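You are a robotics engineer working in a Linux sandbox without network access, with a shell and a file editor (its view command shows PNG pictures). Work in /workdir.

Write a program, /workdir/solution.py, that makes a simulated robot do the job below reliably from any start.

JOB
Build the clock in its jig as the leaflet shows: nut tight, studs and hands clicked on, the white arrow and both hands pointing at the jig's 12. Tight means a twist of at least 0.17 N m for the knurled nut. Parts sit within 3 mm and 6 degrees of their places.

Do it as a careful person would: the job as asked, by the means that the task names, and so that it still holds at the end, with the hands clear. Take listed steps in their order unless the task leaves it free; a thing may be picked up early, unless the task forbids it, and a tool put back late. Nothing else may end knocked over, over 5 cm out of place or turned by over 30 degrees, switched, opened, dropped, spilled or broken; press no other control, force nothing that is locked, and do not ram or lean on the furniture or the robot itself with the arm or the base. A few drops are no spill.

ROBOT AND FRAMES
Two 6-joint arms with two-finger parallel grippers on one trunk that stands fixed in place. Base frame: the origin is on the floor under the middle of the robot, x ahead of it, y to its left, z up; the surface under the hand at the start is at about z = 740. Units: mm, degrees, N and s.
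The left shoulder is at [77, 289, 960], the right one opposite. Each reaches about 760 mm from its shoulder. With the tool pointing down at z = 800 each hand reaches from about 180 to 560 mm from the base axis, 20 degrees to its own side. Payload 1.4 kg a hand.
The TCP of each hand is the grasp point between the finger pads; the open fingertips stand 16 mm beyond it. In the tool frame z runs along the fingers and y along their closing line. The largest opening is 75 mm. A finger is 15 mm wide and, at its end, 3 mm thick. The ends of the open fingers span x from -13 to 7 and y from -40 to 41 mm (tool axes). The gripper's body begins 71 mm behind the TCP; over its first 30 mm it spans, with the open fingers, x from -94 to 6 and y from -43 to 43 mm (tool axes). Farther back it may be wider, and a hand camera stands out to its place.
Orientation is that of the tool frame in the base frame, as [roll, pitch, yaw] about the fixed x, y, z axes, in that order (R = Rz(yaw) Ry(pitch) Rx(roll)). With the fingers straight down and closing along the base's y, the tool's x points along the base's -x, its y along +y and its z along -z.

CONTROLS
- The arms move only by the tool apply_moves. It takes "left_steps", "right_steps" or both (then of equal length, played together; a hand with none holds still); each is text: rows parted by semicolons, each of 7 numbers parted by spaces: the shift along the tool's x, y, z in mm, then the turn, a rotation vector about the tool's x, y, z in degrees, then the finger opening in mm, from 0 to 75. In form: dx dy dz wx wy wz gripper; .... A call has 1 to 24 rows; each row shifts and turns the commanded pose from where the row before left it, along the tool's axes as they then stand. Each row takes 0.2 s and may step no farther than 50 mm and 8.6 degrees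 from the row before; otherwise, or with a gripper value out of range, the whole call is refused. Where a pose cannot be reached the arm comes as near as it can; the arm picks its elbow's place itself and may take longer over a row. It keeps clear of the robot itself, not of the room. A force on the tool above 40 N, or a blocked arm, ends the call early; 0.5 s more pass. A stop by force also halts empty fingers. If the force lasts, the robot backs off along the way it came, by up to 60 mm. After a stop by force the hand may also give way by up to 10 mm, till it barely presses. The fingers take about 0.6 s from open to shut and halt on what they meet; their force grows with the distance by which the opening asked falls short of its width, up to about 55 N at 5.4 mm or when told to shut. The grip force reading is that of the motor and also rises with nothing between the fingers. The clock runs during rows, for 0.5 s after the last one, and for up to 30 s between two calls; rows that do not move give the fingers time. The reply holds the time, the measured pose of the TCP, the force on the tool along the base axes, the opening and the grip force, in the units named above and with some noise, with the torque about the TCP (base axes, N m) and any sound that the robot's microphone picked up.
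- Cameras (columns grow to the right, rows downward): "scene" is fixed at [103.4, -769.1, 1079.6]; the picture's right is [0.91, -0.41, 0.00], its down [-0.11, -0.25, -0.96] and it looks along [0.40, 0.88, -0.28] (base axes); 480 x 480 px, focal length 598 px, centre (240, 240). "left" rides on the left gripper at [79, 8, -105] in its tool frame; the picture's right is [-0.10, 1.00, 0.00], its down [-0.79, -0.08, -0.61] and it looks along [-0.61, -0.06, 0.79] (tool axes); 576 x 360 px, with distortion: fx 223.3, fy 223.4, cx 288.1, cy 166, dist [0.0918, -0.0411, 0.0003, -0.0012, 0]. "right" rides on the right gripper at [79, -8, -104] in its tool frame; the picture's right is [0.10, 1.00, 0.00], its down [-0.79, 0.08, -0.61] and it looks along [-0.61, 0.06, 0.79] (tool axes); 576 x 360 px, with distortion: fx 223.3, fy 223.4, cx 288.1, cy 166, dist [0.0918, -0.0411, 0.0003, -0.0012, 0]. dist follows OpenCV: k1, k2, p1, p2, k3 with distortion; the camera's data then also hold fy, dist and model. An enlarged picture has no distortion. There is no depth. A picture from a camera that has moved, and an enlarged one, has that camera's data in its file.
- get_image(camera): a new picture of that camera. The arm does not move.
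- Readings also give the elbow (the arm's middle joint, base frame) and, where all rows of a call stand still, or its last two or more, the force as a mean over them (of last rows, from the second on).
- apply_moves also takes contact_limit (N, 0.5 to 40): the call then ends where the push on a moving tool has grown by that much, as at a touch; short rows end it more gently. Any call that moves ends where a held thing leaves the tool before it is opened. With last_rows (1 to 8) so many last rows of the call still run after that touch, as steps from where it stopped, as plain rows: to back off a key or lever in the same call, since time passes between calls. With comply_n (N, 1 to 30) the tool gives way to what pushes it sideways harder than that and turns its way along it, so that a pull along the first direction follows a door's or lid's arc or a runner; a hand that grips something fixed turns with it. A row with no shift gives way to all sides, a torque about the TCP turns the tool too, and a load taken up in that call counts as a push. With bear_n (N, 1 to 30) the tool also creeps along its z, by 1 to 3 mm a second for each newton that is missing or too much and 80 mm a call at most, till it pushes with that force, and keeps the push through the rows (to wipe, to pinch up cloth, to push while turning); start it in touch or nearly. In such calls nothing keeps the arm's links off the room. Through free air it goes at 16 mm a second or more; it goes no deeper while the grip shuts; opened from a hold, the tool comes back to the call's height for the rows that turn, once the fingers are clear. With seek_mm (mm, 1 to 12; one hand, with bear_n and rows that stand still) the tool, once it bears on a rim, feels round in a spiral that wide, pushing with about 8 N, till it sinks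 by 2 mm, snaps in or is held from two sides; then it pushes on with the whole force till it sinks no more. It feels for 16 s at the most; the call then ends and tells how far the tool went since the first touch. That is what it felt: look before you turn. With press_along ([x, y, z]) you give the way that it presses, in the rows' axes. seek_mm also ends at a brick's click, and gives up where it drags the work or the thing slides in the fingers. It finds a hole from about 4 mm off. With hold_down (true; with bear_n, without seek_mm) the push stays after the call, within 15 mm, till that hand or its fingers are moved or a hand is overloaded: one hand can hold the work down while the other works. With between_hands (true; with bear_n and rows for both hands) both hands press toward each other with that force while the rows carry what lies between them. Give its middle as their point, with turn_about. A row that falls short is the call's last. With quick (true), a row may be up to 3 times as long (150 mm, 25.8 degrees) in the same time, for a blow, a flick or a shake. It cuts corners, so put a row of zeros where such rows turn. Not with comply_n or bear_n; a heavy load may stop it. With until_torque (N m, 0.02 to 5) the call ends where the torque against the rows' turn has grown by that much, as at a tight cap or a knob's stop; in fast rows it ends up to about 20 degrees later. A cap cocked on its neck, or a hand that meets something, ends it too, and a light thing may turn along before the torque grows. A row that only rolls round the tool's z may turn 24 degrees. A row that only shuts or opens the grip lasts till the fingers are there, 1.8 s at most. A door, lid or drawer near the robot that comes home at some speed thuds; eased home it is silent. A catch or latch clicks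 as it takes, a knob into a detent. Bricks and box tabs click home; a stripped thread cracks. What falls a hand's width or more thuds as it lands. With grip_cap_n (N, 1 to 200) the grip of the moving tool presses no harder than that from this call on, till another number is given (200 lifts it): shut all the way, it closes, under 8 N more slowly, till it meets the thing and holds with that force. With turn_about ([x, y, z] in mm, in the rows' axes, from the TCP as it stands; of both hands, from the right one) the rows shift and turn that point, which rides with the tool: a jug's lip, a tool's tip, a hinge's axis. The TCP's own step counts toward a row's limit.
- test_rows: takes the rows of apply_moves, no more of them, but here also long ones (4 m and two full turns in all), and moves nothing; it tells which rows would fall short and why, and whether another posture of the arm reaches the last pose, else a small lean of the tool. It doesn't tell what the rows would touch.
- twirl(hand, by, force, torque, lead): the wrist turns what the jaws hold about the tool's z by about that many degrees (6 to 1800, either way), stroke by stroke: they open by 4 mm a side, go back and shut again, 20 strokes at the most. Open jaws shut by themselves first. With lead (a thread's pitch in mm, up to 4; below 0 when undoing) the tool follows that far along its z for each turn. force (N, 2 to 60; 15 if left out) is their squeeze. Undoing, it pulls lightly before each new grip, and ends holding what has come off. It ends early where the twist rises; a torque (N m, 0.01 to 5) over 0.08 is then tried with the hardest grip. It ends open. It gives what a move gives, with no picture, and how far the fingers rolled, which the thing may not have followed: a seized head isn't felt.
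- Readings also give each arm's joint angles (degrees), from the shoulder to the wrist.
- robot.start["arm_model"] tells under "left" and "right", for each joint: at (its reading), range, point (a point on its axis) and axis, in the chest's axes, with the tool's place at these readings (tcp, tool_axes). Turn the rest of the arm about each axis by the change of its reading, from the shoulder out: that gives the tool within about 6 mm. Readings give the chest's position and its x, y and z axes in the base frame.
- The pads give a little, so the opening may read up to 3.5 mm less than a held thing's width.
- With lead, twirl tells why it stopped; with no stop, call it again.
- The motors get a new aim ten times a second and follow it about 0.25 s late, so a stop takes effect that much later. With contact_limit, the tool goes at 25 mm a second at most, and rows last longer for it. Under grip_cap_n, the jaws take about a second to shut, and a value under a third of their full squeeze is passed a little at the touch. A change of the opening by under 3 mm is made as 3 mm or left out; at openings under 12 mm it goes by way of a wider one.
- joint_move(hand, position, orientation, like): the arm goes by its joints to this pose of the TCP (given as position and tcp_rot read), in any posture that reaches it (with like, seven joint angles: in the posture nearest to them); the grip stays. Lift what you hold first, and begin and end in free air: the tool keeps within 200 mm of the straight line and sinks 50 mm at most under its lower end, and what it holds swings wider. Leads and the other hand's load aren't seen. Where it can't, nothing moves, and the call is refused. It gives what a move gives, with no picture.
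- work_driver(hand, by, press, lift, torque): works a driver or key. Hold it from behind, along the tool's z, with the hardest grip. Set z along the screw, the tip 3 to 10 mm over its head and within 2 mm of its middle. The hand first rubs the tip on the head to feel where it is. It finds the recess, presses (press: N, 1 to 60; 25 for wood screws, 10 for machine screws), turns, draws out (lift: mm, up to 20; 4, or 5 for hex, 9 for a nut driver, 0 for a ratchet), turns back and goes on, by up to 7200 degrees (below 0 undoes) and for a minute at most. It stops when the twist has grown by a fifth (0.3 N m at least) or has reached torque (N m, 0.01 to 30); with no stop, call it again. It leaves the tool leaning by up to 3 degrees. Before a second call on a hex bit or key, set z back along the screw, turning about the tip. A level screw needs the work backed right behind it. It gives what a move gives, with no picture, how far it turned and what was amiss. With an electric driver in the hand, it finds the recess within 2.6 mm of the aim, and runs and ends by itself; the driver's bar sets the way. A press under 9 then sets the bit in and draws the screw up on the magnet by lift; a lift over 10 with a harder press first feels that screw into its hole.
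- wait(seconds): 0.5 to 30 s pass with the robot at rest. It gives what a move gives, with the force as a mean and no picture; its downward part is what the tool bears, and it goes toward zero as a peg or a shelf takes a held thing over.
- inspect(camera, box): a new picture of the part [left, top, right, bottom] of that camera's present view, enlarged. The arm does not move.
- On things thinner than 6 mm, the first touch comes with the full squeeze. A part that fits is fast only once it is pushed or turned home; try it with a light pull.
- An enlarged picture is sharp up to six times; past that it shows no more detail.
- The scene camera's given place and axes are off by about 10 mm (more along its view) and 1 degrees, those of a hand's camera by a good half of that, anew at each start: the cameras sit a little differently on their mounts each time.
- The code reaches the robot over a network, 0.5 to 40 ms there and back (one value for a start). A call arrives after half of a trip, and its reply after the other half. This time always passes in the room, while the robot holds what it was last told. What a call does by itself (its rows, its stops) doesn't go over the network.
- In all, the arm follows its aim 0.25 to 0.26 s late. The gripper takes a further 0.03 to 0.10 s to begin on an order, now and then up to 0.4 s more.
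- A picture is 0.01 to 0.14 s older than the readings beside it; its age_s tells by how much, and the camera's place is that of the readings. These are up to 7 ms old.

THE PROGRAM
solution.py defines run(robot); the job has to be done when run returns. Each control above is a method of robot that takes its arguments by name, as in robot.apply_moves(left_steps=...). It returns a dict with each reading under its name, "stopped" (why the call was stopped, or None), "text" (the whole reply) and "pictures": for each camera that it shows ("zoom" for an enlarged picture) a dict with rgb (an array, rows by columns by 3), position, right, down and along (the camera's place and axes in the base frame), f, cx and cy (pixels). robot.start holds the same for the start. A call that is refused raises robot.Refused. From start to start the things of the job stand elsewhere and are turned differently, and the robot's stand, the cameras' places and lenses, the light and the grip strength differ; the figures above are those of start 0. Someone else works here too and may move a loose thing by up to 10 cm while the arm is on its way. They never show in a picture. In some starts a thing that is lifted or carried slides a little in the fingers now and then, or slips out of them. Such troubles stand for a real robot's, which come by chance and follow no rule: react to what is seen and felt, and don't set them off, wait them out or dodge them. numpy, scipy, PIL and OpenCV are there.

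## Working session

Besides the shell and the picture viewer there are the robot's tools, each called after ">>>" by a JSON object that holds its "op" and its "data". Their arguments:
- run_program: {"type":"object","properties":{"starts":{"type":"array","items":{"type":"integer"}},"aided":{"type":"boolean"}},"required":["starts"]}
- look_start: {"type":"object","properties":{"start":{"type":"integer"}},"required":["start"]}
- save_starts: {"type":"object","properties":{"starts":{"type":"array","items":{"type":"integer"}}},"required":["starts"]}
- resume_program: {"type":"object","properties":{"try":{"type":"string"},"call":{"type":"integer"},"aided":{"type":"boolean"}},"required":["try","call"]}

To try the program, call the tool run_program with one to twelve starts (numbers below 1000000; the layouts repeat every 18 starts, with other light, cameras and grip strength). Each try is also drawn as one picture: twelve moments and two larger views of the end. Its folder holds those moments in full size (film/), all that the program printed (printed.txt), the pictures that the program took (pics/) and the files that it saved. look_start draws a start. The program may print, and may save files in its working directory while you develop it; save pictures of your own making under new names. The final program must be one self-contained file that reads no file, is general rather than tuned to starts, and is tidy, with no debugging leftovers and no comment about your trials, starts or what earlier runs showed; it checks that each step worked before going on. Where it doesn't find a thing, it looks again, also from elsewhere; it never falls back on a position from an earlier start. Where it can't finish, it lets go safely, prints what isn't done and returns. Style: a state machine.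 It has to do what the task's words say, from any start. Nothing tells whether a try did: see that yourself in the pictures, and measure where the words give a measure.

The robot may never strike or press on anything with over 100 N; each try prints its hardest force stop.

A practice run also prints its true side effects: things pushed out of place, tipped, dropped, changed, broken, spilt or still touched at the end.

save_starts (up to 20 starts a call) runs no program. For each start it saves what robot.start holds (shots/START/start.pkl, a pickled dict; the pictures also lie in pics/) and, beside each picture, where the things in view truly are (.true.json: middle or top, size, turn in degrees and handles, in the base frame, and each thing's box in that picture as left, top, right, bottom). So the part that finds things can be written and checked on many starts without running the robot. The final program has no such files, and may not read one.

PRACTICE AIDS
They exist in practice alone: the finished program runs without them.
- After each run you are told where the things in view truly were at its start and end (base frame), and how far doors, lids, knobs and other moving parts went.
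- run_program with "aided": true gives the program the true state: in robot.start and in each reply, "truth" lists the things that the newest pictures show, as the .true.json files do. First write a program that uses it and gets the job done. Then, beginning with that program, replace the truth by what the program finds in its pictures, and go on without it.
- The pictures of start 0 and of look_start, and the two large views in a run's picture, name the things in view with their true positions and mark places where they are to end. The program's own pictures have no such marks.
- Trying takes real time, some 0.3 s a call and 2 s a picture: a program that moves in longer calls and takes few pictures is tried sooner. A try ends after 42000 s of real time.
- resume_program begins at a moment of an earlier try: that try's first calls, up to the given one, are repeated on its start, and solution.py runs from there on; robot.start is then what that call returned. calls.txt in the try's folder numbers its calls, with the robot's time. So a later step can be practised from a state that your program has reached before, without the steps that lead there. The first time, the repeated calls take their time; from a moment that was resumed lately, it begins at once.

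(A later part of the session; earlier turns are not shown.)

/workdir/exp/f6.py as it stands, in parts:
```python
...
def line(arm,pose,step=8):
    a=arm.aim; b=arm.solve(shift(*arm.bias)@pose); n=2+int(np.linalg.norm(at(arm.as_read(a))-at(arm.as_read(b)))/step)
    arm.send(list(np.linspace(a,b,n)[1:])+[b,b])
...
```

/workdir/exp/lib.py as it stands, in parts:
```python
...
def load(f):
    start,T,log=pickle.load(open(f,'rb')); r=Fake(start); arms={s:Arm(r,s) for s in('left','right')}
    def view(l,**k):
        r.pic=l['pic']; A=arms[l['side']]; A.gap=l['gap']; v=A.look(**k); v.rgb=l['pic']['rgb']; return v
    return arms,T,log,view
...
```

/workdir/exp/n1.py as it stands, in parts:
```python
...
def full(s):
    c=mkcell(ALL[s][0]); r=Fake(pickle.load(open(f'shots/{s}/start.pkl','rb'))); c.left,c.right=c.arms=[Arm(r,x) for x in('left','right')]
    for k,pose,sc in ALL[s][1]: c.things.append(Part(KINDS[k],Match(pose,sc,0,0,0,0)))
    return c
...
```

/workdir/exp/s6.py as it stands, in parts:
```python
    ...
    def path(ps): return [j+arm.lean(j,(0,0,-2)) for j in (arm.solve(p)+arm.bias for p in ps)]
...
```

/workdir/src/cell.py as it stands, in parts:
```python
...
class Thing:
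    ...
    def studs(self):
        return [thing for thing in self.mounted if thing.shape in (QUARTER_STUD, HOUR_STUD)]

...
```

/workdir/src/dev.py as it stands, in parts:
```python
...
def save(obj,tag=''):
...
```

```bash
cd /workdir && cat > exp/endpics.py <<'E'
import sys,glob,os,re
from PIL import Image, ImageDraw
run=sys.argv[1]; back=int(sys.argv[2]) if len(sys.argv)>2 else 1
ds=sorted(glob.glob(f'runs/{run}_start*'),key=lambda d:int(d.split('start')[-1]))
if len(sys.argv)>3: ds=[d for d in ds if d.split('start')[-1] in sys.argv[3:]]
S=400; cols=4 if len(ds)>6 else 3
if len(ds)<=6: S=520
rows=(len(ds)+cols-1)//cols
out=Image.new('RGB',(S*cols,S*rows))
for i,d in enumerate(ds):
    ps=sorted(glob.glob(d+'/pics/*_zoom.png'),key=lambda p:int(os.path.basename(p).split('_')[0]))
    im=Image.open(ps[-back]).convert('RGB'); im.thumbnail((S,S))
    ImageDraw.Draw(im).text((4,4),d.split('start')[-1]+' '+os.path.basename(ps[-back]),fill=(255,255,0))
    out.paste(im,((i%cols)*S,(i//cols)*S))
out.save('view/a.png')
E
python3 exp/endpics.py 080 1; sed -n 1,400p src/job.py
```

```text
# ---------------------------------------------------------------- the state machine

class State(enum.Enum):
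    """The steps in the leaflet's order; each value says what is undone as long as the step is."""
    SURVEY = 'the table is not surveyed'
    PARTS = 'the parts are not found'
    MOVEMENT = 'the movement is not in its nest'
    GASKET = 'the gasket is not on the shaft'
    FACE = 'the face is not on the shaft'
    ARROW = "the arrow does not point at the jig's 12"
    WASHER = 'the washer is not on the shaft'
    NUT = 'the nut is not on the thread'
    TIGHTEN = 'the nut is not tight'
    QUARTER_STUDS = 'not all quarter studs are clicked on'
    HOUR_STUDS = 'not all hour studs are clicked on'
    HOUR_HAND = 'the hour hand is not clicked on'
    MINUTE_HAND = 'the minute hand is not clicked on'
    CHECK = 'the finished clock has not passed its check'
    DONE = None


class Job:
    """Runs each state till it has seen that its step worked; after trouble it recovers and tries again."""

    TRIES = 5

    def __init__(self, robot):
        self.robot, self.cell = robot, Cell(robot)
        self.fitter = Fitter(self.cell)
        self.state, self.seated = State.SURVEY, {}

    def run(self):
        order, failures = list(State), collections.Counter()
        while self.state is not State.DONE and failures[self.state] < self.TRIES:
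            try:
                if failures[self.state]:
                    self.recover()
                getattr(self, self.state.name.lower())()
                self.state = order[order.index(self.state) + 1]
            except (Trouble, self.robot.Refused) as trouble:
                print(f'{self.state.name}: {trouble}.')
                failures[self.state] += 1
        self.withdraw()
        undone = [state.value for state in order[order.index(self.state):-1]]
        print(f"Not done: {'; '.join(undone)}." if undone else 'The clock is built.')

    def withdraw(self):
        """Lets go of whatever the hands hold and takes them clear of the work."""
        for arm in sorted(self.cell.arms, key=lambda arm: arm.pose()[2, 3]):
            try:
                arm.anchor()
                arm.load = None
                arm.set_opening(arm.gap + 12)
                arm.glide(over(arm.pose()))
                self.cell.park(arm)
            except (Trouble, self.robot.Refused) as trouble:
                print(f'While withdrawing: {trouble}.')

    def recover(self):
        """Clears the hands and finds everything anew."""
        cell = self.cell
        self.withdraw()
        if self.state is not State.SURVEY:
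            for arm, thing in ((cell.right, cell.tray), (cell.left, cell.jig)):
                thing.move(level(discover(cell, arm, thing.name, at(thing.pose), thing)[1].pose, TABLE))
            view_face(cell, cell.left)
            cell.things = [thing for thing in cell.things if not isinstance(thing, Part) or thing.seated]
            self.parts()

    def mount(self, kind, base, height):
        if kind not in self.seated:
            place = rz(yaw_of(self.cell.jig.pose) - yaw_of(base.pose)) @ shift(z=height)
            self.seated[kind] = self.fitter.install(kind, base, [place])

    def mount_studs(self, kind, hours):
        face = self.cell.face
        while empty := [hour for hour in hours if hour not in self.seated]:
            part = self.fitter.install(kind, face, [FACE_HOLES[hour] for hour in empty])
            self.seated[min(empty, key=lambda hour: apart(at(face.pose @ FACE_HOLES[hour]), at(part.pose)))] = part
        self.make_fast()

    def clicked_parts(self):
        """The studs and hands on the clock, each with how it is seen to lie against its seat."""
        cell = self.cell
        steps = {part: None for part in cell.face.mounted if part.kind.snaps}
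        for turn in SIDES:
            if unseen := [part for part, step in steps.items() if step is None]:
                cell.face_toward(cell.left, at(cell.face.pose), 260, turn, 10)
            for part in unseen:
                steps[part] = self.fitter.misfit(cell.left, part, cell.face, inverse(cell.face.pose) @ part.pose)
        return steps.items()

    def make_fast(self):
        """If a part has been heard to pop loose, presses the parts home again, the highest first."""
        face = self.cell.face

        def loose():
            return sum(part.kind.snaps for part in face.mounted) > self.cell.snaps()

        if loose():
            heights = {part: step[2] for part, step in self.clicked_parts() if step is not None}
            for part in sorted(heights, key=heights.get, reverse=True):
                if loose():
                    self.fitter.press_home(part, face)

    def face_in_jig(self):
        """The step from the face's place in the jig to where it is seen."""
        cell = self.cell
        face = view_face(cell, cell.left)
        jig = cell.refit(cell.left, cell.jig, 20, range(-12, 13, 3))
        cell.face.move(level(face, cell.face.pose[2, 3]))
        return to_step(inverse(raised(jig, POST_TOP)) @ face)

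    def survey(self):
        survey(self.cell)

    def parts(self):
        for _ in range(3):
            self.fitter.finder.search_missing(apply(self.cell.tray.pose, [160, -180, 0]), 8)

    def movement(self):
        self.mount(MOVEMENTS, self.cell.jig, PLATE_TOP)

    def gasket(self):
        self.mount(GASKETS, self.seated[MOVEMENTS], CASE_TOP)

    def face(self):
        cell, movement = self.cell, self.seated[MOVEMENTS]
        if apart(at(view_face(cell, cell.left)), at(cell.jig.pose)) > 8:
            FaceCarrier(cell, movement).transfer()
        step = self.face_in_jig()
        if np.abs(step[:3]).max() > 7 or lean_of(from_step(step)) > 2:
            raise Trouble('the face does not lie on the posts')
        cell.face.pose = level(cell.face.pose, TABLE + POST_TOP)
        movement.move(shift(*(at(cell.face.pose) - at(movement.pose))[:2]) @ movement.pose)
        cell.jig.mounted, cell.face.mounted = [cell.face], [movement]

    def arrow(self):
        """Leaves the arrow a little short of the 12, as the nut draws the face along."""
        for _ in range(10):
            short = yaw_of(from_step(self.face_in_jig())) - 1
            if abs(short) < 1.3:
                return
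            nudge_face(self.cell, -np.clip(1.1 * short + np.sign(short), -60, 60))
        if abs(self.face_in_jig()[5]) > 5:
            raise Trouble('the face does not turn to the 12')

    def washer(self):
        self.mount(WASHERS, self.cell.face, FACE_TOP)

    def nut(self):
        self.mount(NUTS, self.cell.face, FACE_TOP + 8)

    def tighten(self):
        for _ in range(10):
            driver = NutDriver(self.cell, self.seated[NUTS])
            if driver.screw():
                step = self.fitter.misfit(driver.arm, driver.nut, self.cell.face, NUT_SEAT)
                if step is None or step[2] < 2:
                    return
            self.arrow()
        raise Trouble('the nut does not get tight')

    def quarter_studs(self):
        self.mount_studs(QUARTER_STUDS, range(0, 12, 3))

    def hour_studs(self):
        self.mount_studs(HOUR_STUDS, [hour for hour in range(12) if hour % 3])

    def hour_hand(self):
        self.mount(HOUR_HANDS, self.cell.face, 19)
        self.make_fast()

    def minute_hand(self):
        self.mount(MINUTE_HANDS, self.cell.face, 28)
        self.make_fast()

    def check(self):
        turn = self.face_in_jig()[5]
        if abs(turn) > 6:
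            raise Trouble(State.ARROW.value)
        for part, step in self.clicked_parts():
            if step is None:
                raise Trouble(f'one {part.name} is not seen in its place')
            if part.kind.pointed and abs(turn + yaw_of(inverse(self.cell.face.pose) @ part.pose) + step[5]) > 6:
                raise Trouble(f'the {part.name} does not point at the 12')


def run(robot):
    Job(robot).run()
```

View /workdir/view/a.png

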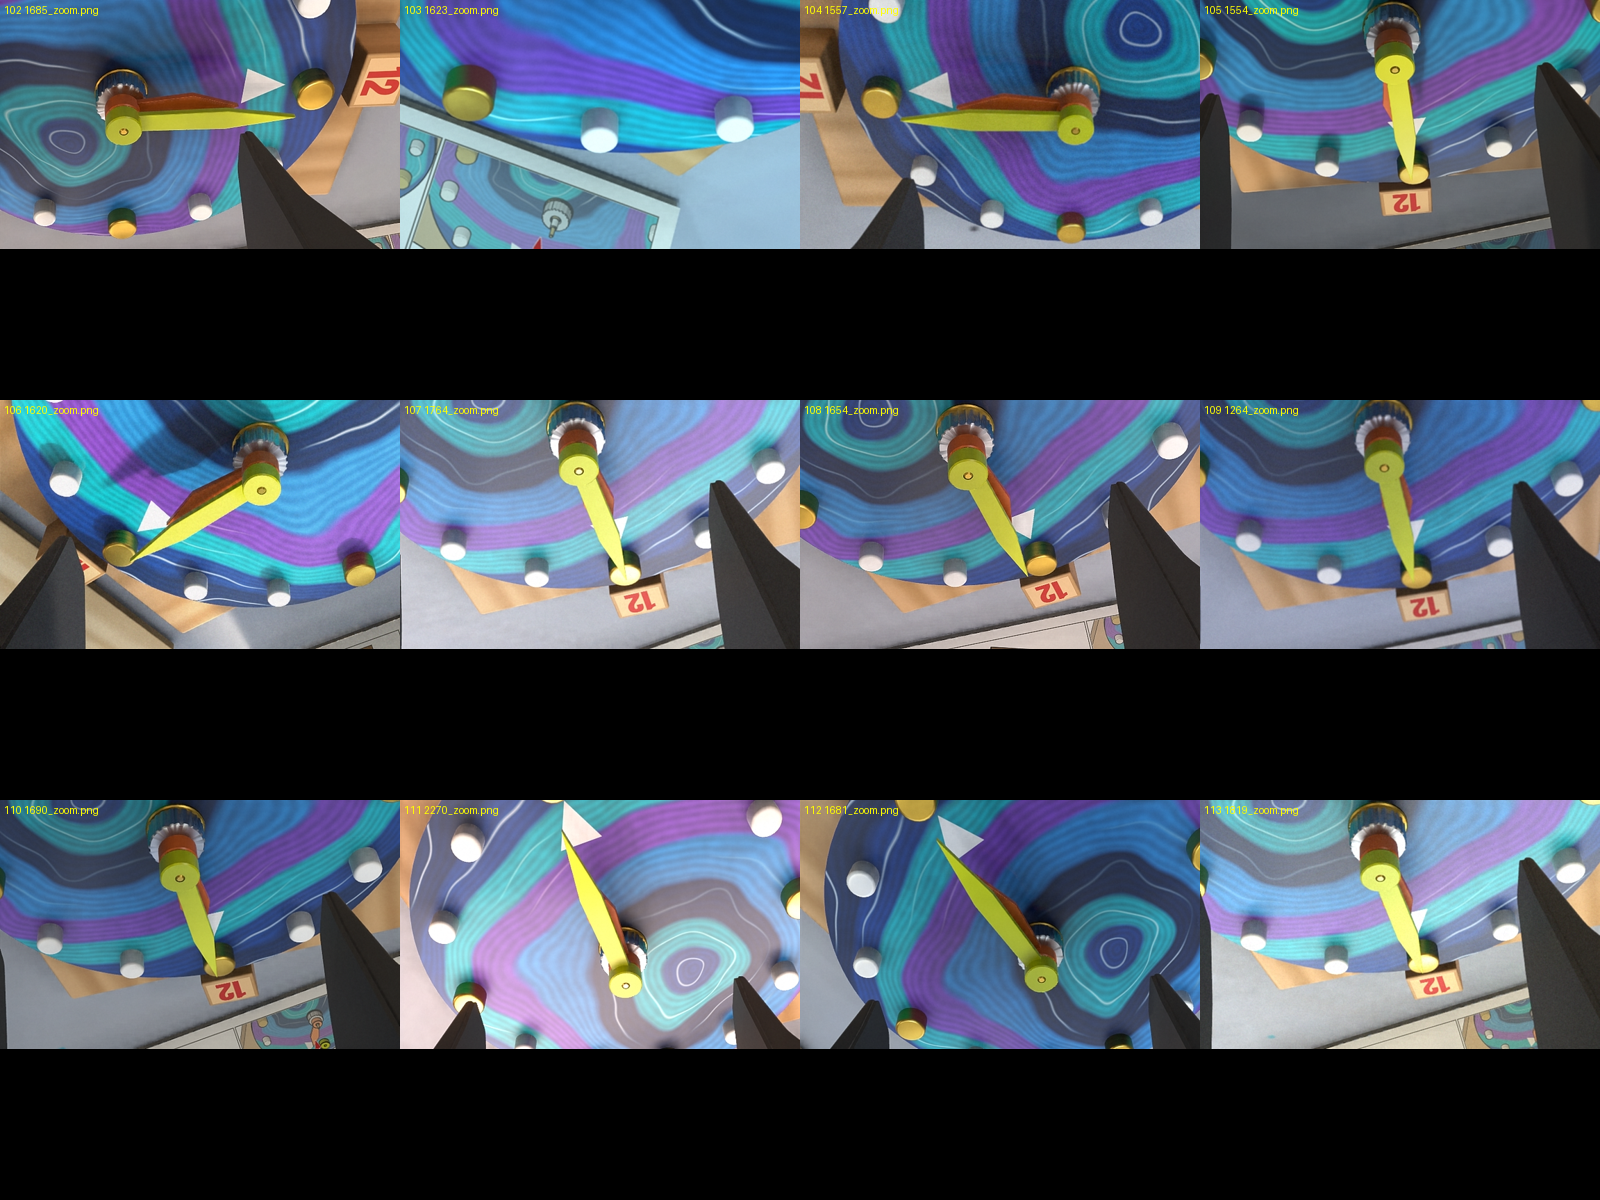

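```bash
cd /workdir && ls runs/080_start103/pics/*.png | sed 's/.*\///' | sort -n | tail -22 | tr '\n' ' '; python3 - <<'E'
import glob,os
from PIL import Image, ImageDraw
d='runs/080_start103'
ps=sorted(glob.glob(d+'/pics/*.png'),key=lambda p:int(os.path.basename(p).split('_')[0]))[-20:]
S=400
out=Image.new('RGB',(S*4,260*5))
for i,p in enumerate(ps):
    im=Image.open(p).convert('RGB'); im.thumbnail((S,260))
    ImageDraw.Draw(im).text((4,4),os.path.basename(p),fill=(255,255,0))
    out.paste(im,((i%4)*S,(i//4)*260))
out.save('view/a.png')
E
```

```text
1600_zoom.png 1601_zoom.png 1602_zoom.png 1603_zoom.png 1604_zoom.png 1605_zoom.png 1606_zoom.png 1607_zoom.png 1608_zoom.png 1609_zoom.png 1610_zoom.png 1611_zoom.png 1612_zoom.png 1613_zoom.png 1614_zoom.png 1615_zoom.png 1616_zoom.png 1617_zoom.png 1618_zoom.png 1619_zoom.png 1622_zoom.png 1623_zoom.png 
```

View /workdir/view/a.png

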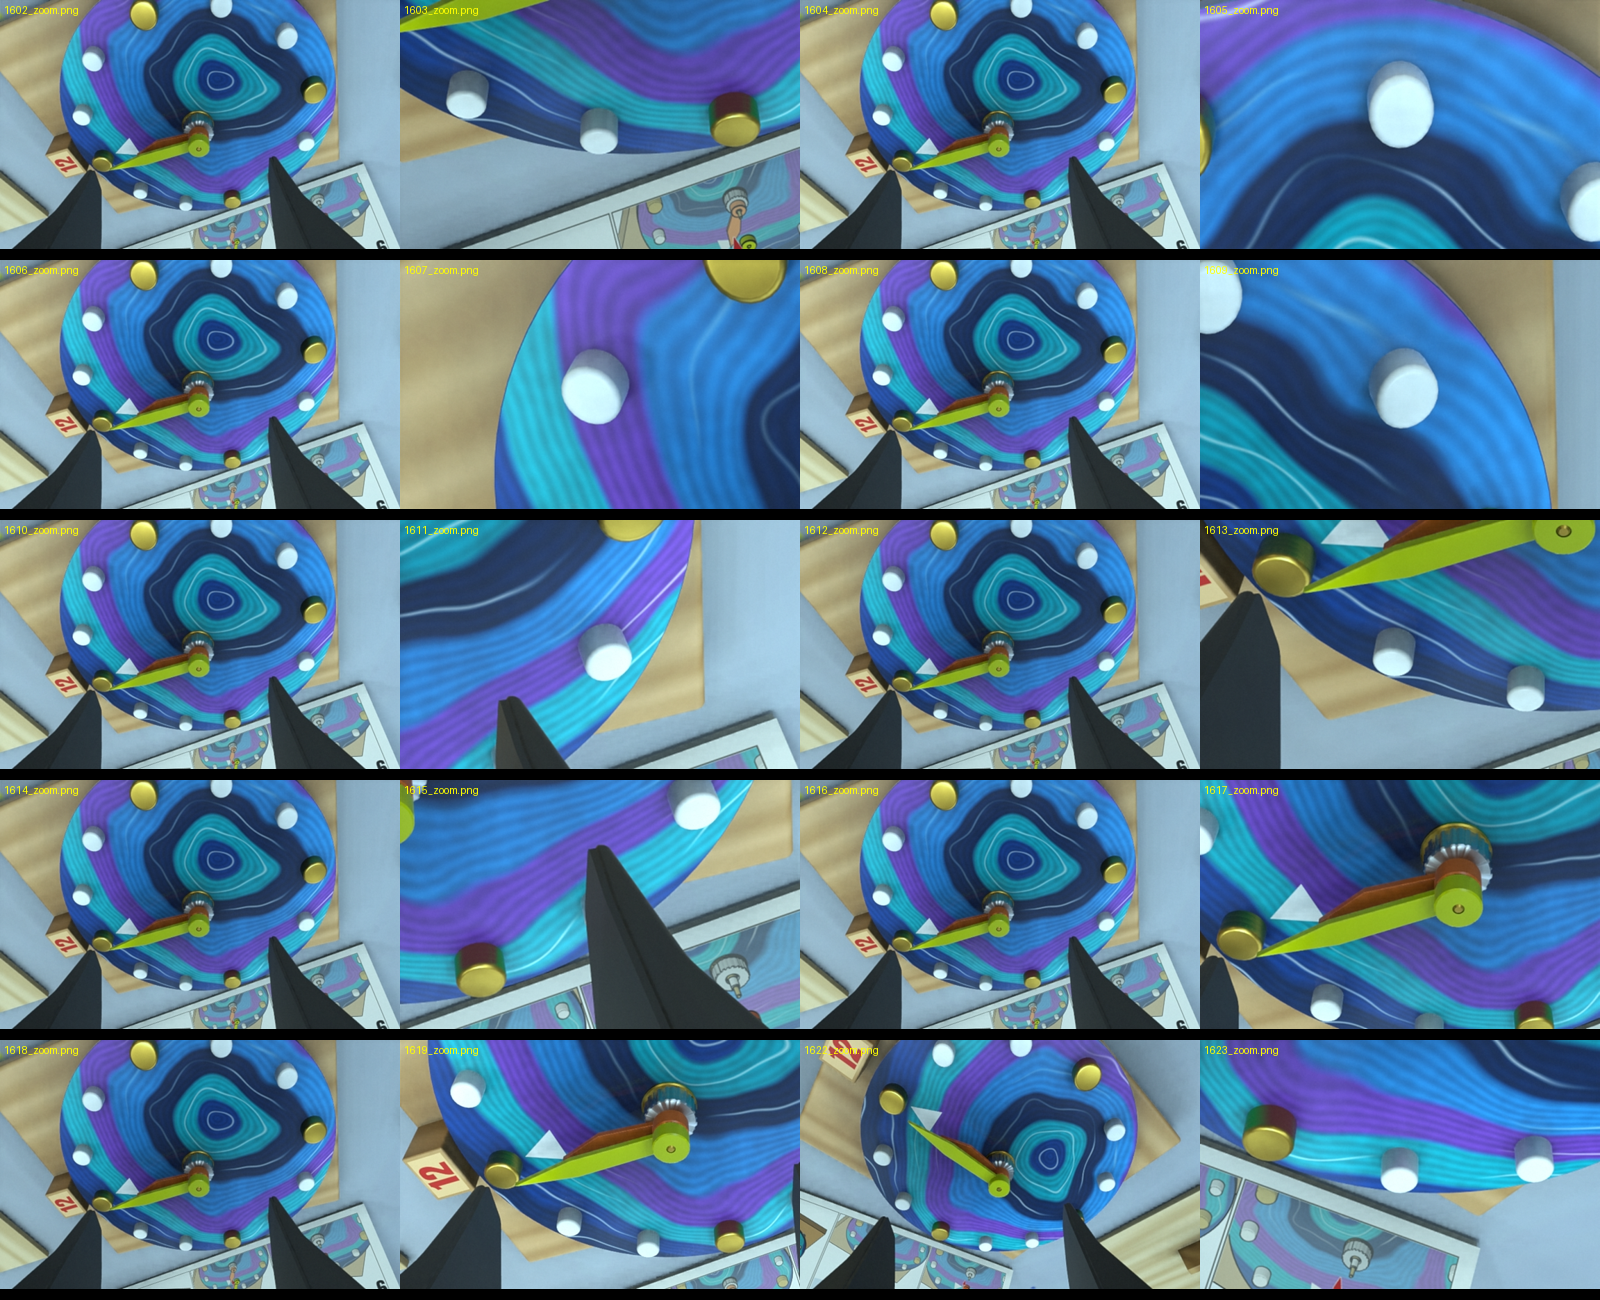

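```bash
cd /workdir && cat runs/080_start103/pics/1618_zoom.json; echo; cat > exp/handangle.py <<'E'
"""Independent check: direction of the two hands and of the arrow against the line through the brass studs."""
import sys,glob,os,json
import numpy as np, cv2
from PIL import Image, ImageDraw
run=sys.argv[1]
ds=sorted(glob.glob(f'runs/{run}_start*'),key=lambda d:int(d.split('start')[-1]))
def rect(p,z,c,half=120,res=3):
    j=json.load(open(p[:-4]+'.json')); im=np.array(Image.open(p).convert('RGB'))
    n=2*half*res
    u,v=np.meshgrid(np.arange(n),np.arange(n))
    P=np.stack([c[0]+half-v/res,c[1]+half-u/res,np.full(u.shape,z)],-1)-np.array(j['position'])
    x,y,w=P@np.array(j['right']),P@np.array(j['down']),P@np.array(j['along'])
    return cv2.remap(im,(j['cx']+j['f']*x/w).astype('f4'),(j['cy']+j['f']*y/w).astype('f4'),cv2.INTER_LINEAR)
def ground(p,z):
    j=json.load(open(p[:-4]+'.json')); im=Image.open(p)
    d=np.array(j['along'])+np.array(j['right'])*(im.size[0]/2-j['cx'])/j['f']+np.array(j['down'])*(im.size[1]/2-j['cy'])/j['f']
    o=np.array(j['position']); return o+d*(z-o[2])/d[2]
def axis(m):
    n,l,s,c=cv2.connectedComponentsWithStats(m.astype('u1'))
    if n<2: return None
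    k=1+np.argmax(s[1:,4]); ys,xs=np.nonzero(l==k)
    P=np.c_[xs,ys].astype(float); mu=P.mean(0); w,V=np.linalg.eigh(np.cov((P-mu).T)); d=V[:,1]
    t=(P-mu)@d
    if abs(t.min())>abs(t.max()): d=-d;t=-t
    # blade only
    B=P[t>t.min()+0.3*(t.max()-t.min())]; mb=B.mean(0); d2=np.linalg.eigh(np.cov((B-mb).T))[1][:,1]
    d2*=np.sign(d2@d)
    return mb,d2,t.max()-t.min()
tiles=[]
for d in ds:
    ps=sorted(glob.glob(d+'/pics/*_zoom.png'),key=lambda p:int(os.path.basename(p).split('_')[0]))
    best=None
    for p in ps[-14:][::-1]:
        j=json.load(open(p[:-4]+'.json'))
        if j['f']<1.0*min(json.load(open(q[:-4]+'.json'))['f'] for q in ps[-14:])+1: best=p;break
    c=ground(best,790)
    hi=rect(best,815,c); lo=rect(best,796,c)
    hsv=cv2.cvtColor(hi,cv2.COLOR_RGB2HSV)
    a=axis((hsv[...,0]>27)&(hsv[...,0]<45)&(hsv[...,1]>110)&(hsv[...,2]>110))
    im=Image.fromarray(lo); dr=ImageDraw.Draw(im)
    if a is not None:
        m,v,L=a; dr.line([*(m-v*500),*(m+v*500)],fill=(255,0,0),width=1)
    dr.text((4,4),d.split('start')[-1],fill=(255,255,0))
    tiles.append(im.resize((500,500)))
cols=4
out=Image.new('RGB',(500*cols,500*((len(tiles)+cols-1)//cols)))
for i,t in enumerate(tiles): out.paste(t,((i%cols)*500,(i//cols)*500))
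out.save('view/a.png')
E
python3 exp/handangle.py 080; grep -n "MINUTE_HAND\b\|HOUR_HAND\b\|def hand\|STUD_TOP\|FACE_TOP *=\|POST_TOP" src/models.py | head -20
```

```text
{"position": [286.8, 231.6, 996.9], "right": [0.4363, 0.899, 0.0376], "down": [0.6059, -0.3244, 0.7264], "along": [0.6652, -0.2942, -0.6864], "f": 458.0, "cx": 290.3, "cy": 284.7, "age_s": 0.024}
18:PLATE_TOP, NEST_TOP, POST_TOP = 22.0, 30.5, 42.0
24:    + [cylinder(9, PLATE_TOP, POST_TOP, 60 * a, 60 * b, 20) for a in BOTH for b in BOTH],
27:STAND_TOP, FACE_TOP = 39.0, 6.0
76:HOUR_HAND, MINUTE_HAND = clock_hand(2.95, 50, 6.5), clock_hand(1.8, 72.5, 4.5)
```

View /workdir/view/a.png

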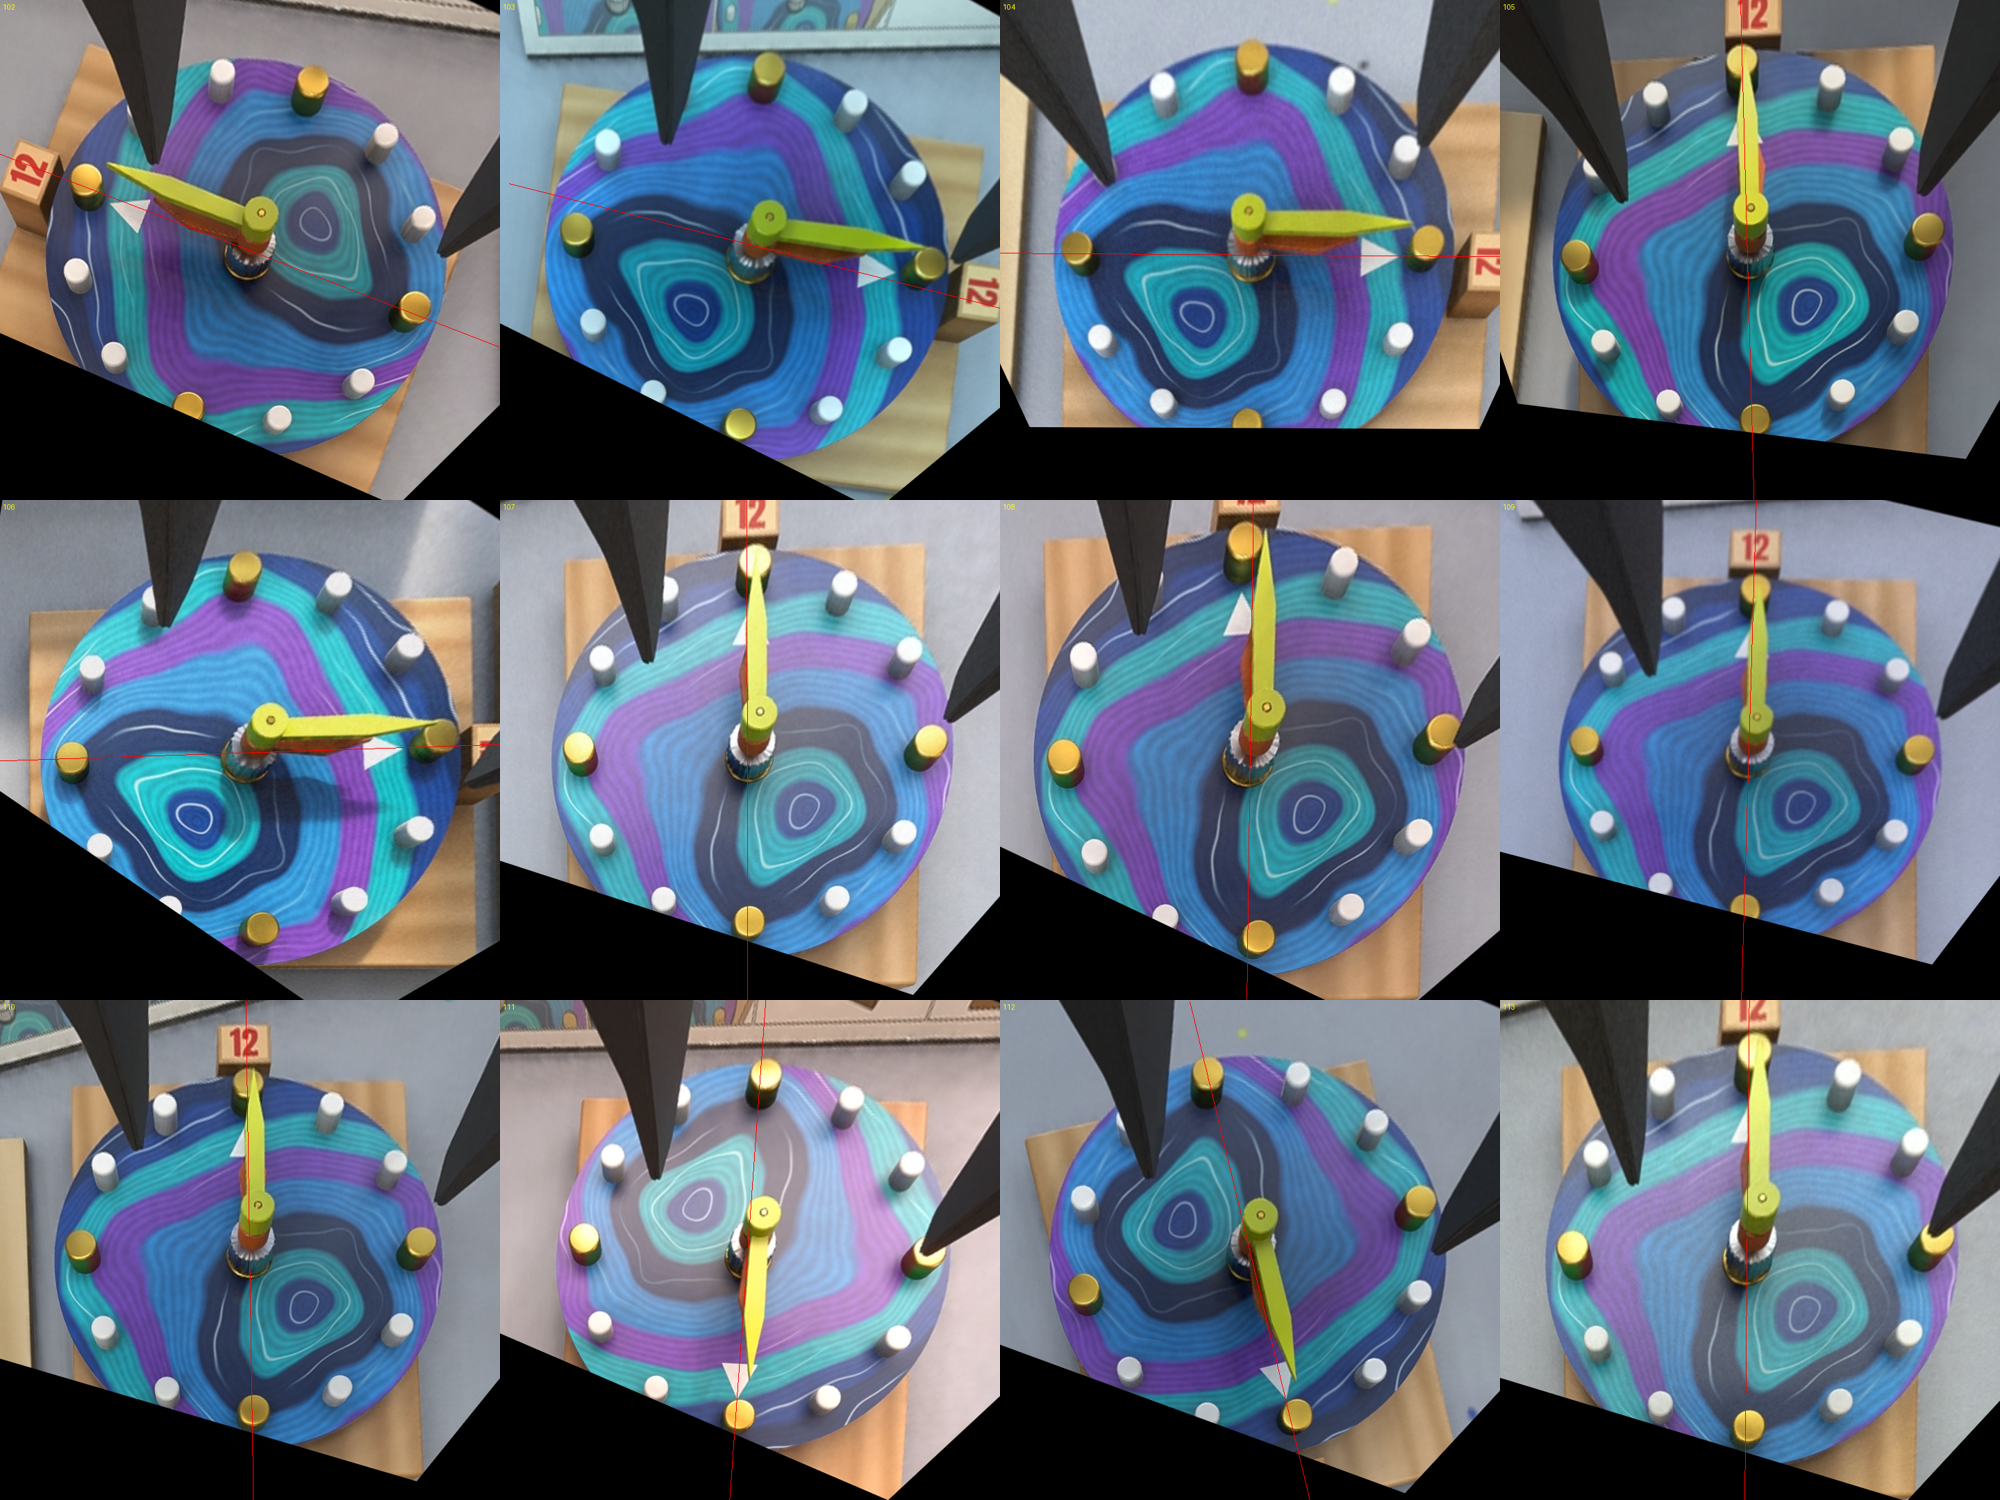

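```bash
cd /workdir && head -5 runs/080_start103/calls.txt | cut -c1-300; grep -n -i "stop\|limit" runs/080_start103/calls.txt | cut -c1-200 | grep -v contact_limit | head -20; cat src/arm.py
```

```text
1 0.7 s joint_move
2 1.5 s joint_move
3 5.0 s apply_moves
4 5.8 s joint_move
5 8.7 s apply_moves


# ---------------------------------------------------------------- arms

JOINT_RANGE = np.array([[-140, -80, 30, -86, -86, -116], [140, 112, 170, 86, 86, 116]], float)
SPARE = np.array([1.5, 1.5, 6, 1.5, 1.5, 1.5])               # beyond that range, for corrections
STIFFNESS = np.radians([80, 80, 80, 15, 10, 10])            # N m for each degree off the aim
FRICTION = np.array([0.3, 1.1, 0.8, 0.75, 0.5, 0.5])        # degrees by which a joint trails its aim
DITHER = np.array([0.9, 2.4, 2.2, 2.6, 2.0, 1.8])           # a swing that frees each joint
FLEX = np.array([0, 0.04, 0.08, 0.3, 0.6, 0])               # degrees of sag for each N m
PLAY = np.array([0, 0, 0, 0.12, 0.07, 0])
STRIDE = np.array([6, 6, 6, 6, 6, 7.5])                     # degrees in a row, on the way
TUCKED = np.array([12, 92, 70, 0])                          # the middle joints of an arm that is drawn in
SHOULDER = np.eye(6)[1]
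TOOL = shift(44, 0, 166.3)
# How far a reading may be off: joint offsets, the camera's mount, the shift and lean of the foot.
ERROR_SPREAD = np.array([1, 1, 1, 3, 3, 3, 5, 5, 5, 0.6, 0.6, 0.6, 8, 8, 8, 0.6, 1])


def links(joints):
    """The frames of the six joints and of the tool, from the arm's foot."""
    a, b, c, d, e, f = joints
    steps = [rz(a), shift(20) @ ry(b), shift(z=264) @ ry(c), shift(-60, 0, 245) @ ry(d),
             shift(z=74) @ rx(e), rz(f), TOOL]
    return np.array(list(itertools.accumulate(steps, np.matmul)))


def joint_axes(frames):
    return frames[range(6), :3, [2, 1, 1, 1, 0, 2]]


def joints_for(tools, least_elbow=15):
    """The joints that bring the tool to each of these poses, or as near as the stretched arm gets."""
    x, y, z = np.moveaxis(tools[..., :3, 3] - tools[..., :3, :3] @ at(TOOL), -1, 0)
    swing = np.arctan2(y, x)
    first, second, third = np.moveaxis(tools[..., :3, :3], (-2, -1), (0, 1))
    out, across = np.cos(swing) * first + np.sin(swing) * second, np.cos(swing) * second - np.sin(swing) * first
    pitch = np.arctan2(out[2], third[2]) % (2 * np.pi)
    flange = np.cos(pitch) * out - np.sin(pitch) * third
    ahead, above = np.hypot(x, y) - 20 - 74 * np.sin(pitch), z - 74 * np.cos(pitch)
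    upper, fore, crook = 264, np.hypot(60, 245), np.arctan2(60, 245)
    bend = np.arccos(np.clip((ahead ** 2 + above ** 2 - upper ** 2 - fore ** 2) / (2 * upper * fore), -1, 1))
    bend = np.maximum(bend, np.radians(least_elbow) - crook)
    shoulder = np.arctan2(ahead, above) - np.arctan2(fore * np.sin(bend), upper + fore * np.cos(bend))
    return np.degrees(np.stack([swing, shoulder, bend + crook, pitch - shoulder - bend - crook,
                                -np.arcsin(np.clip(across[2], -1, 1)), np.arctan2(-flange[1], flange[0])], axis=-1))


def sag(joints):
    """How far the arm's own weight bends each joint beyond its motor."""
    frames = links(joints)
    places = frames[:, :3, 3]
    masses = np.array([0, 1.4, 1.0, 0.45, 1.1, 0])[:, None]
    middles = (places[:-1] + places[1:]) / 2
    middles[3:5] = places[3:5] + [[50], [70]] * frames[3:5, :3, 2]
    beyond = np.cumsum(np.c_[masses * middles, masses][::-1], axis=0)[::-1]
    levers, axes = beyond[:, :3] - beyond[:, 3:] * places[:6], joint_axes(frames)
    torques = 9.81e-3 * (levers[:, 0] * axes[:, 1] - levers[:, 1] * axes[:, 0])
    return FLEX * torques + PLAY * np.tanh(torques / 0.05)


def room(joints):
    """Degrees left to the nearest end of a joint."""
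    return np.minimum(joints - JOINT_RANGE[0], JOINT_RANGE[1] - joints).min(axis=-1)


class Arm:
    """One arm: its readings, the aim of its motors, and the errors found in its readings."""

    def __init__(self, robot, side):
        self.robot, self.side = robot, side
        self.outward = 1 if side == 'left' else -1
        self.foot = shift(60, 300 * self.outward, 960)
        self.errors, self.load, self.snaps = np.zeros(len(ERROR_SPREAD)), None, 0
        self.take(robot.start)
        self.aim, self.opening, self.bias, self.gain = self.joints, OPEN, np.zeros(6), 0.7
        self.lens = robot.start['pictures'][side]
        self.mount = inverse(self.as_read(self.joints)) @ camera_pose(self.lens)
        self.offsets = 0.01 * np.eye(6, 7)

    def take(self, reply):
        pose = shift(*reply[self.side + '_position'])
        pose[:3, :3] = Rotation.from_euler('xyz', reply[self.side + '_tcp_rot'], degrees=True).as_matrix()
        self.joints = joints_for(inverse(self.foot) @ pose)
        self.gap = reply[self.side + '_finger_gap']
        self.force = np.array(reply.get(self.side + '_mean force', reply[self.side + '_wrist_force']))
        self.torque = np.array(reply[self.side + '_wrist_torque'])
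        self.listen(reply)

    def heed(self, picture):
        """Takes the pose from a picture, less its steady offset against the readings (by least squares)."""
        tool = camera_pose(picture) @ inverse(self.mount)
        terms = np.c_[tool[:3, :3], np.eye(3)]
        self.offsets += terms.T @ np.c_[terms, at(self.as_read(self.joints)) - at(tool)]
        offset = terms @ np.linalg.solve(self.offsets[:, :6], self.offsets[:, 6])
        self.joints = joints_for(inverse(self.foot) @ shift(*offset) @ tool)

    def listen(self, reply):
        """Counts the parts that are heard to snap in, less those that pop out again."""
        self.snaps += reply.get('text', '').count('snap') - reply.get('text', '').count('pop')
        return reply

    def as_read(self, joints):
        return self.foot @ links(joints)[-1]

    def true_foot(self):
        return self.foot @ from_step([*self.errors[12:], 0])

    def true_mount(self):
        return self.mount @ from_step(self.errors[6:12])

    def pose(self, joints=None):
        """Where the tool truly is at these readings."""
        joints = self.joints if joints is None else joints
        return self.true_foot() @ links(joints + self.errors[:6] + sag(joints))[-1]

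    def camera(self, joints=None):
        return self.pose(joints) @ self.true_mount()

    def solve_roughly(self, poses):
        elbow = JOINT_RANGE[0, 2] - SPARE[2] + self.errors[2]
        return joints_for(inverse(self.true_foot()) @ poses, elbow) - self.errors[:6]

    def solve(self, pose):
        """The readings at which the tool truly has this pose."""
        joints = self.solve_roughly(pose)
        return joints - sag(joints)

    def look(self, point=None, width=None, masked=True):
        """A picture of about that many mm round the point; without a point, the whole view."""
        size = np.array(self.lens['rgb'].shape[1::-1], float)
        middle = half = size / 2
        if point is not None:
            local = apply(inverse(self.camera()), point)
            flat = local[:2] / max(local[2], 10)
            square = min(flat @ flat, 1.5)
            flat *= 1 + self.lens['dist'][0] * square + self.lens['dist'][1] * square ** 2
            half = size / 2 * np.clip(self.lens['f'] * width / max(local[2], 10) / size[1], 1 / 6, 1)
            middle = np.clip(self.lens['f'] * flat + [self.lens['cx'], self.lens['cy']], half, size - half)
        box = [round(float(edge)) for edge in (*(middle - half), *(middle + half))]
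        picture = self.listen(self.robot.inspect(camera=self.side, box=box))['pictures']['zoom']
        self.heed(picture)
        view = View(self, picture)
        if masked:
            view.cover(gripper(round(self.gap)), view.tool, 2 + view.focal / 300)
        return view

    def rows(self, path):
        """The rows that take the aim through these joints."""
        rows, start = [], self.aim
        for end in path:
            for count in itertools.count(1 + int(np.abs(end - start).max() / 8)):
                poses = [self.as_read(joints) for joints in np.linspace(start, end, count + 1)]
                steps = np.array([to_step(inverse(a) @ b) for a, b in zip(poses, poses[1:])])
                if (np.linalg.norm(steps.reshape(-1, 2, 3), axis=2) < [40, 8]).all():
                    break
            rows += [' '.join(f'{value:.4f}' for value in (*step, self.opening)) for step in steps]
            start = end
        return rows

    def trunk_room(self, joints, gap):
        own = [apply(self.as_read(joints), gripper(round(gap)).cloud), apply(self.foot @ links(joints)[3], WRIST.cloud)]
        return TRUNK.distance(np.vstack(own)).min()

    def off_trunk(self, joints):
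        """These joints, or else near ones that the robot does not refuse for coming too close to its trunk."""
        room_at = functools.partial(self.trunk_room, gap=max(self.gap, self.opening))
        for _ in range(10):
            if room_at(joints) > 5.5:
                break
            tool = links(joints)[-1]
            joints = max(joints_for(shift(2) @ tool), joints_for(raised(tool, 2)), key=room_at)
        return joints

    def send(self, path, **options):
        path = np.clip([self.off_trunk(joints) for joints in path], JOINT_RANGE[0] - SPARE, JOINT_RANGE[1] + SPARE)
        rows = self.rows(path)
        for first in range(0, len(rows), 24):
            steps = {self.side + '_steps': '; '.join(rows[first:first + 24])}
            reply = self.robot.apply_moves(**steps, **options)
            self.take(reply)
            if reply['stopped'] or 'out of reach' in reply['text']:
                self.anchor()
                raise Trouble(f"the {self.side} arm was stopped: {reply['stopped'] or 'out of reach'}")
        self.aim = np.array(path[-1])

    def anchor(self):
        """Sets the aim of the motors to where the arm is, so that it is known again."""
        self.aim = self.joints
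        pose = self.as_read(self.aim)
        angles = Rotation.from_matrix(pose[:3, :3]).as_euler('xyz', degrees=True)
        try:
            self.take(self.robot.joint_move(hand=self.side, position=at(pose).tolist(), orientation=angles.tolist()))
        except self.robot.Refused:
            pass

    def jacobian(self, joints):
        """The shift of the fingertips for each degree of each joint."""
        frames = links(joints + self.errors[:6])
        return np.radians(np.cross(joint_axes(frames), apply(frames[-1], [0, 0, 16]) - frames[:6, :3, 3]))

    def lean(self, joints, force):
        """How far the aim must lie beyond the joints for the fingertips to push with this force."""
        return np.degrees(self.jacobian(joints)) @ force / 1000 / STIFFNESS

    def swing(self, joints):
        """A swing of all joints beyond their friction that hardly moves the fingertips."""
        signs = np.array([(1, *rest) for rest in itertools.product(BOTH, repeat=5)])
        shifts = signs * (DITHER - FRICTION) @ self.jacobian(joints)
        return DITHER * signs[np.linalg.norm(shifts, axis=1).argmin()]

    def set_opening(self, opening, **options):
        self.opening = float(np.clip(opening, 0, OPEN))
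        self.send([self.aim] * 3, **options)

    def shut(self, squeeze):
        """Closes the fingers slowly till they touch, and only then squeezes."""
        for force in (7, squeeze):
            self.set_opening(0, grip_cap_n=force)

    def relax(self):
        """Stops pushing."""
        self.send([self.joints + self.bias])

    def way(self, pose, floor, tuck):
        """A path to the pose that keeps the gripper above the floor and draws the arm in by a share."""
        goal = self.solve(pose)
        path = []
        for share in np.linspace(0, 1, 2 + int(np.abs((goal - self.aim) / STRIDE).max() + 6 * tuck)):
            joints = self.aim + share * (goal - self.aim)
            joints[1:5] += tuck * np.sin(np.pi * share) * (TUCKED - joints[1:5])
            between = self.pose(joints)
            short = floor - lowest(between, gripper(OPEN).corners)
            path.append(self.solve(raised(between, short)) if short > 0 else joints)
        return path + [goal]

    def travel(self, path):
        self.send(path + path[-1:])
        self.anchor()
        self.bias, self.gain = np.zeros(6), 0.7

    def glide(self, pose, step=10):
        """Goes along a straight line, by that many mm a row."""
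        start = self.pose(self.aim - self.bias)
        whole = to_step(inverse(start) @ pose)
        shares = np.linspace(0, 1, 2 + int(np.linalg.norm(whole) / step))[1:]
        self.send([self.solve(start @ from_step(share * whole)) + self.bias for share in shares])

    def learn(self, pose):
        """Takes a share of this miss into the bias; the share shrinks as the misses average out."""
        miss = self.solve(pose) - self.joints
        self.bias = self.bias + self.gain * miss / max(1, np.abs(miss).max() / 2.5)
        self.gain = max(0.3, self.gain / (1 + self.gain))

    def settle(self, pose, force=(0, 0, 0), swings=9):
        """Goes straight to a near pose in fading swings, which leave each joint amid its friction."""
        start, goal = self.aim, self.solve(pose) + self.bias
        swing = self.swing(goal)
        goal = goal + self.lean(goal, force)
        lead = int(np.linalg.norm(to_step(inverse(self.as_read(start)) @ self.as_read(goal))) / 6)
        self.send([start + (goal - start) * min(1, (i + lead + 1) / (lead + 1))
                   + swing * (-1) ** i * min(1, 1 - i / swings) for i in range(-lead, swings + 1)])

    def miss(self, pose):
        return apply(self.pose(), TIP[0]) - apply(pose, TIP[0])

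    def reach(self, pose, level=1.0, upright=1.5, tries=4):
        """Settles at the pose till the readings agree with it within these distances."""
        bias = self.bias
        for _ in range(tries):
            self.settle(pose)
            self.learn(pose)
            miss = self.miss(pose)
            if np.hypot(*miss[:2]) < level and abs(miss[2]) < upright:
                return
            if blocked := np.linalg.norm(self.force) > 9:
                break
        if blocked or (tries > 2 and np.linalg.norm(miss) > 4.5):   # not friction, but something in the way
            self.bias = bias
            self.settle(pose)
            if np.linalg.norm(self.miss(pose)) > 8:
                raise Trouble(f'something is in the way of the {self.side} hand')

    def arc_over(self, pose, height):
        """The pose that high over this one from which the shoulder alone lowers the tool into it."""
        joints = self.solve(pose)
        return self.pose(joints + SHOULDER * height / self.jacobian(joints)[1, 2])

    def lower(self, height):
        """Sinks to that height, or onto what is in the way, while all joints but the shoulder stick."""
        turn = (height - self.pose()[2, 3]) / self.jacobian(self.joints)[1, 2]
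        turn += (self.joints + self.bias + FRICTION - self.aim)[1]
        self.send([self.aim + SHOULDER * part for part in np.linspace(0, turn, 2 + int(abs(turn) / 0.5))[1:]])

    def stir(self, pose, down, side, turns=3):
        """Pushes down at the pose while a fading push goes round and round it."""
        goal = self.solve(pose) + self.bias
        swing, count = self.swing(goal), 7 * turns
        self.send([goal + self.lean(goal, apply(rz(360 / 7 * i), [side * (1 - (i / count) ** 2), 0, -down]))
                   + 0.6 * swing * (-1) ** i * (i < count) for i in range(count + 1)])
```

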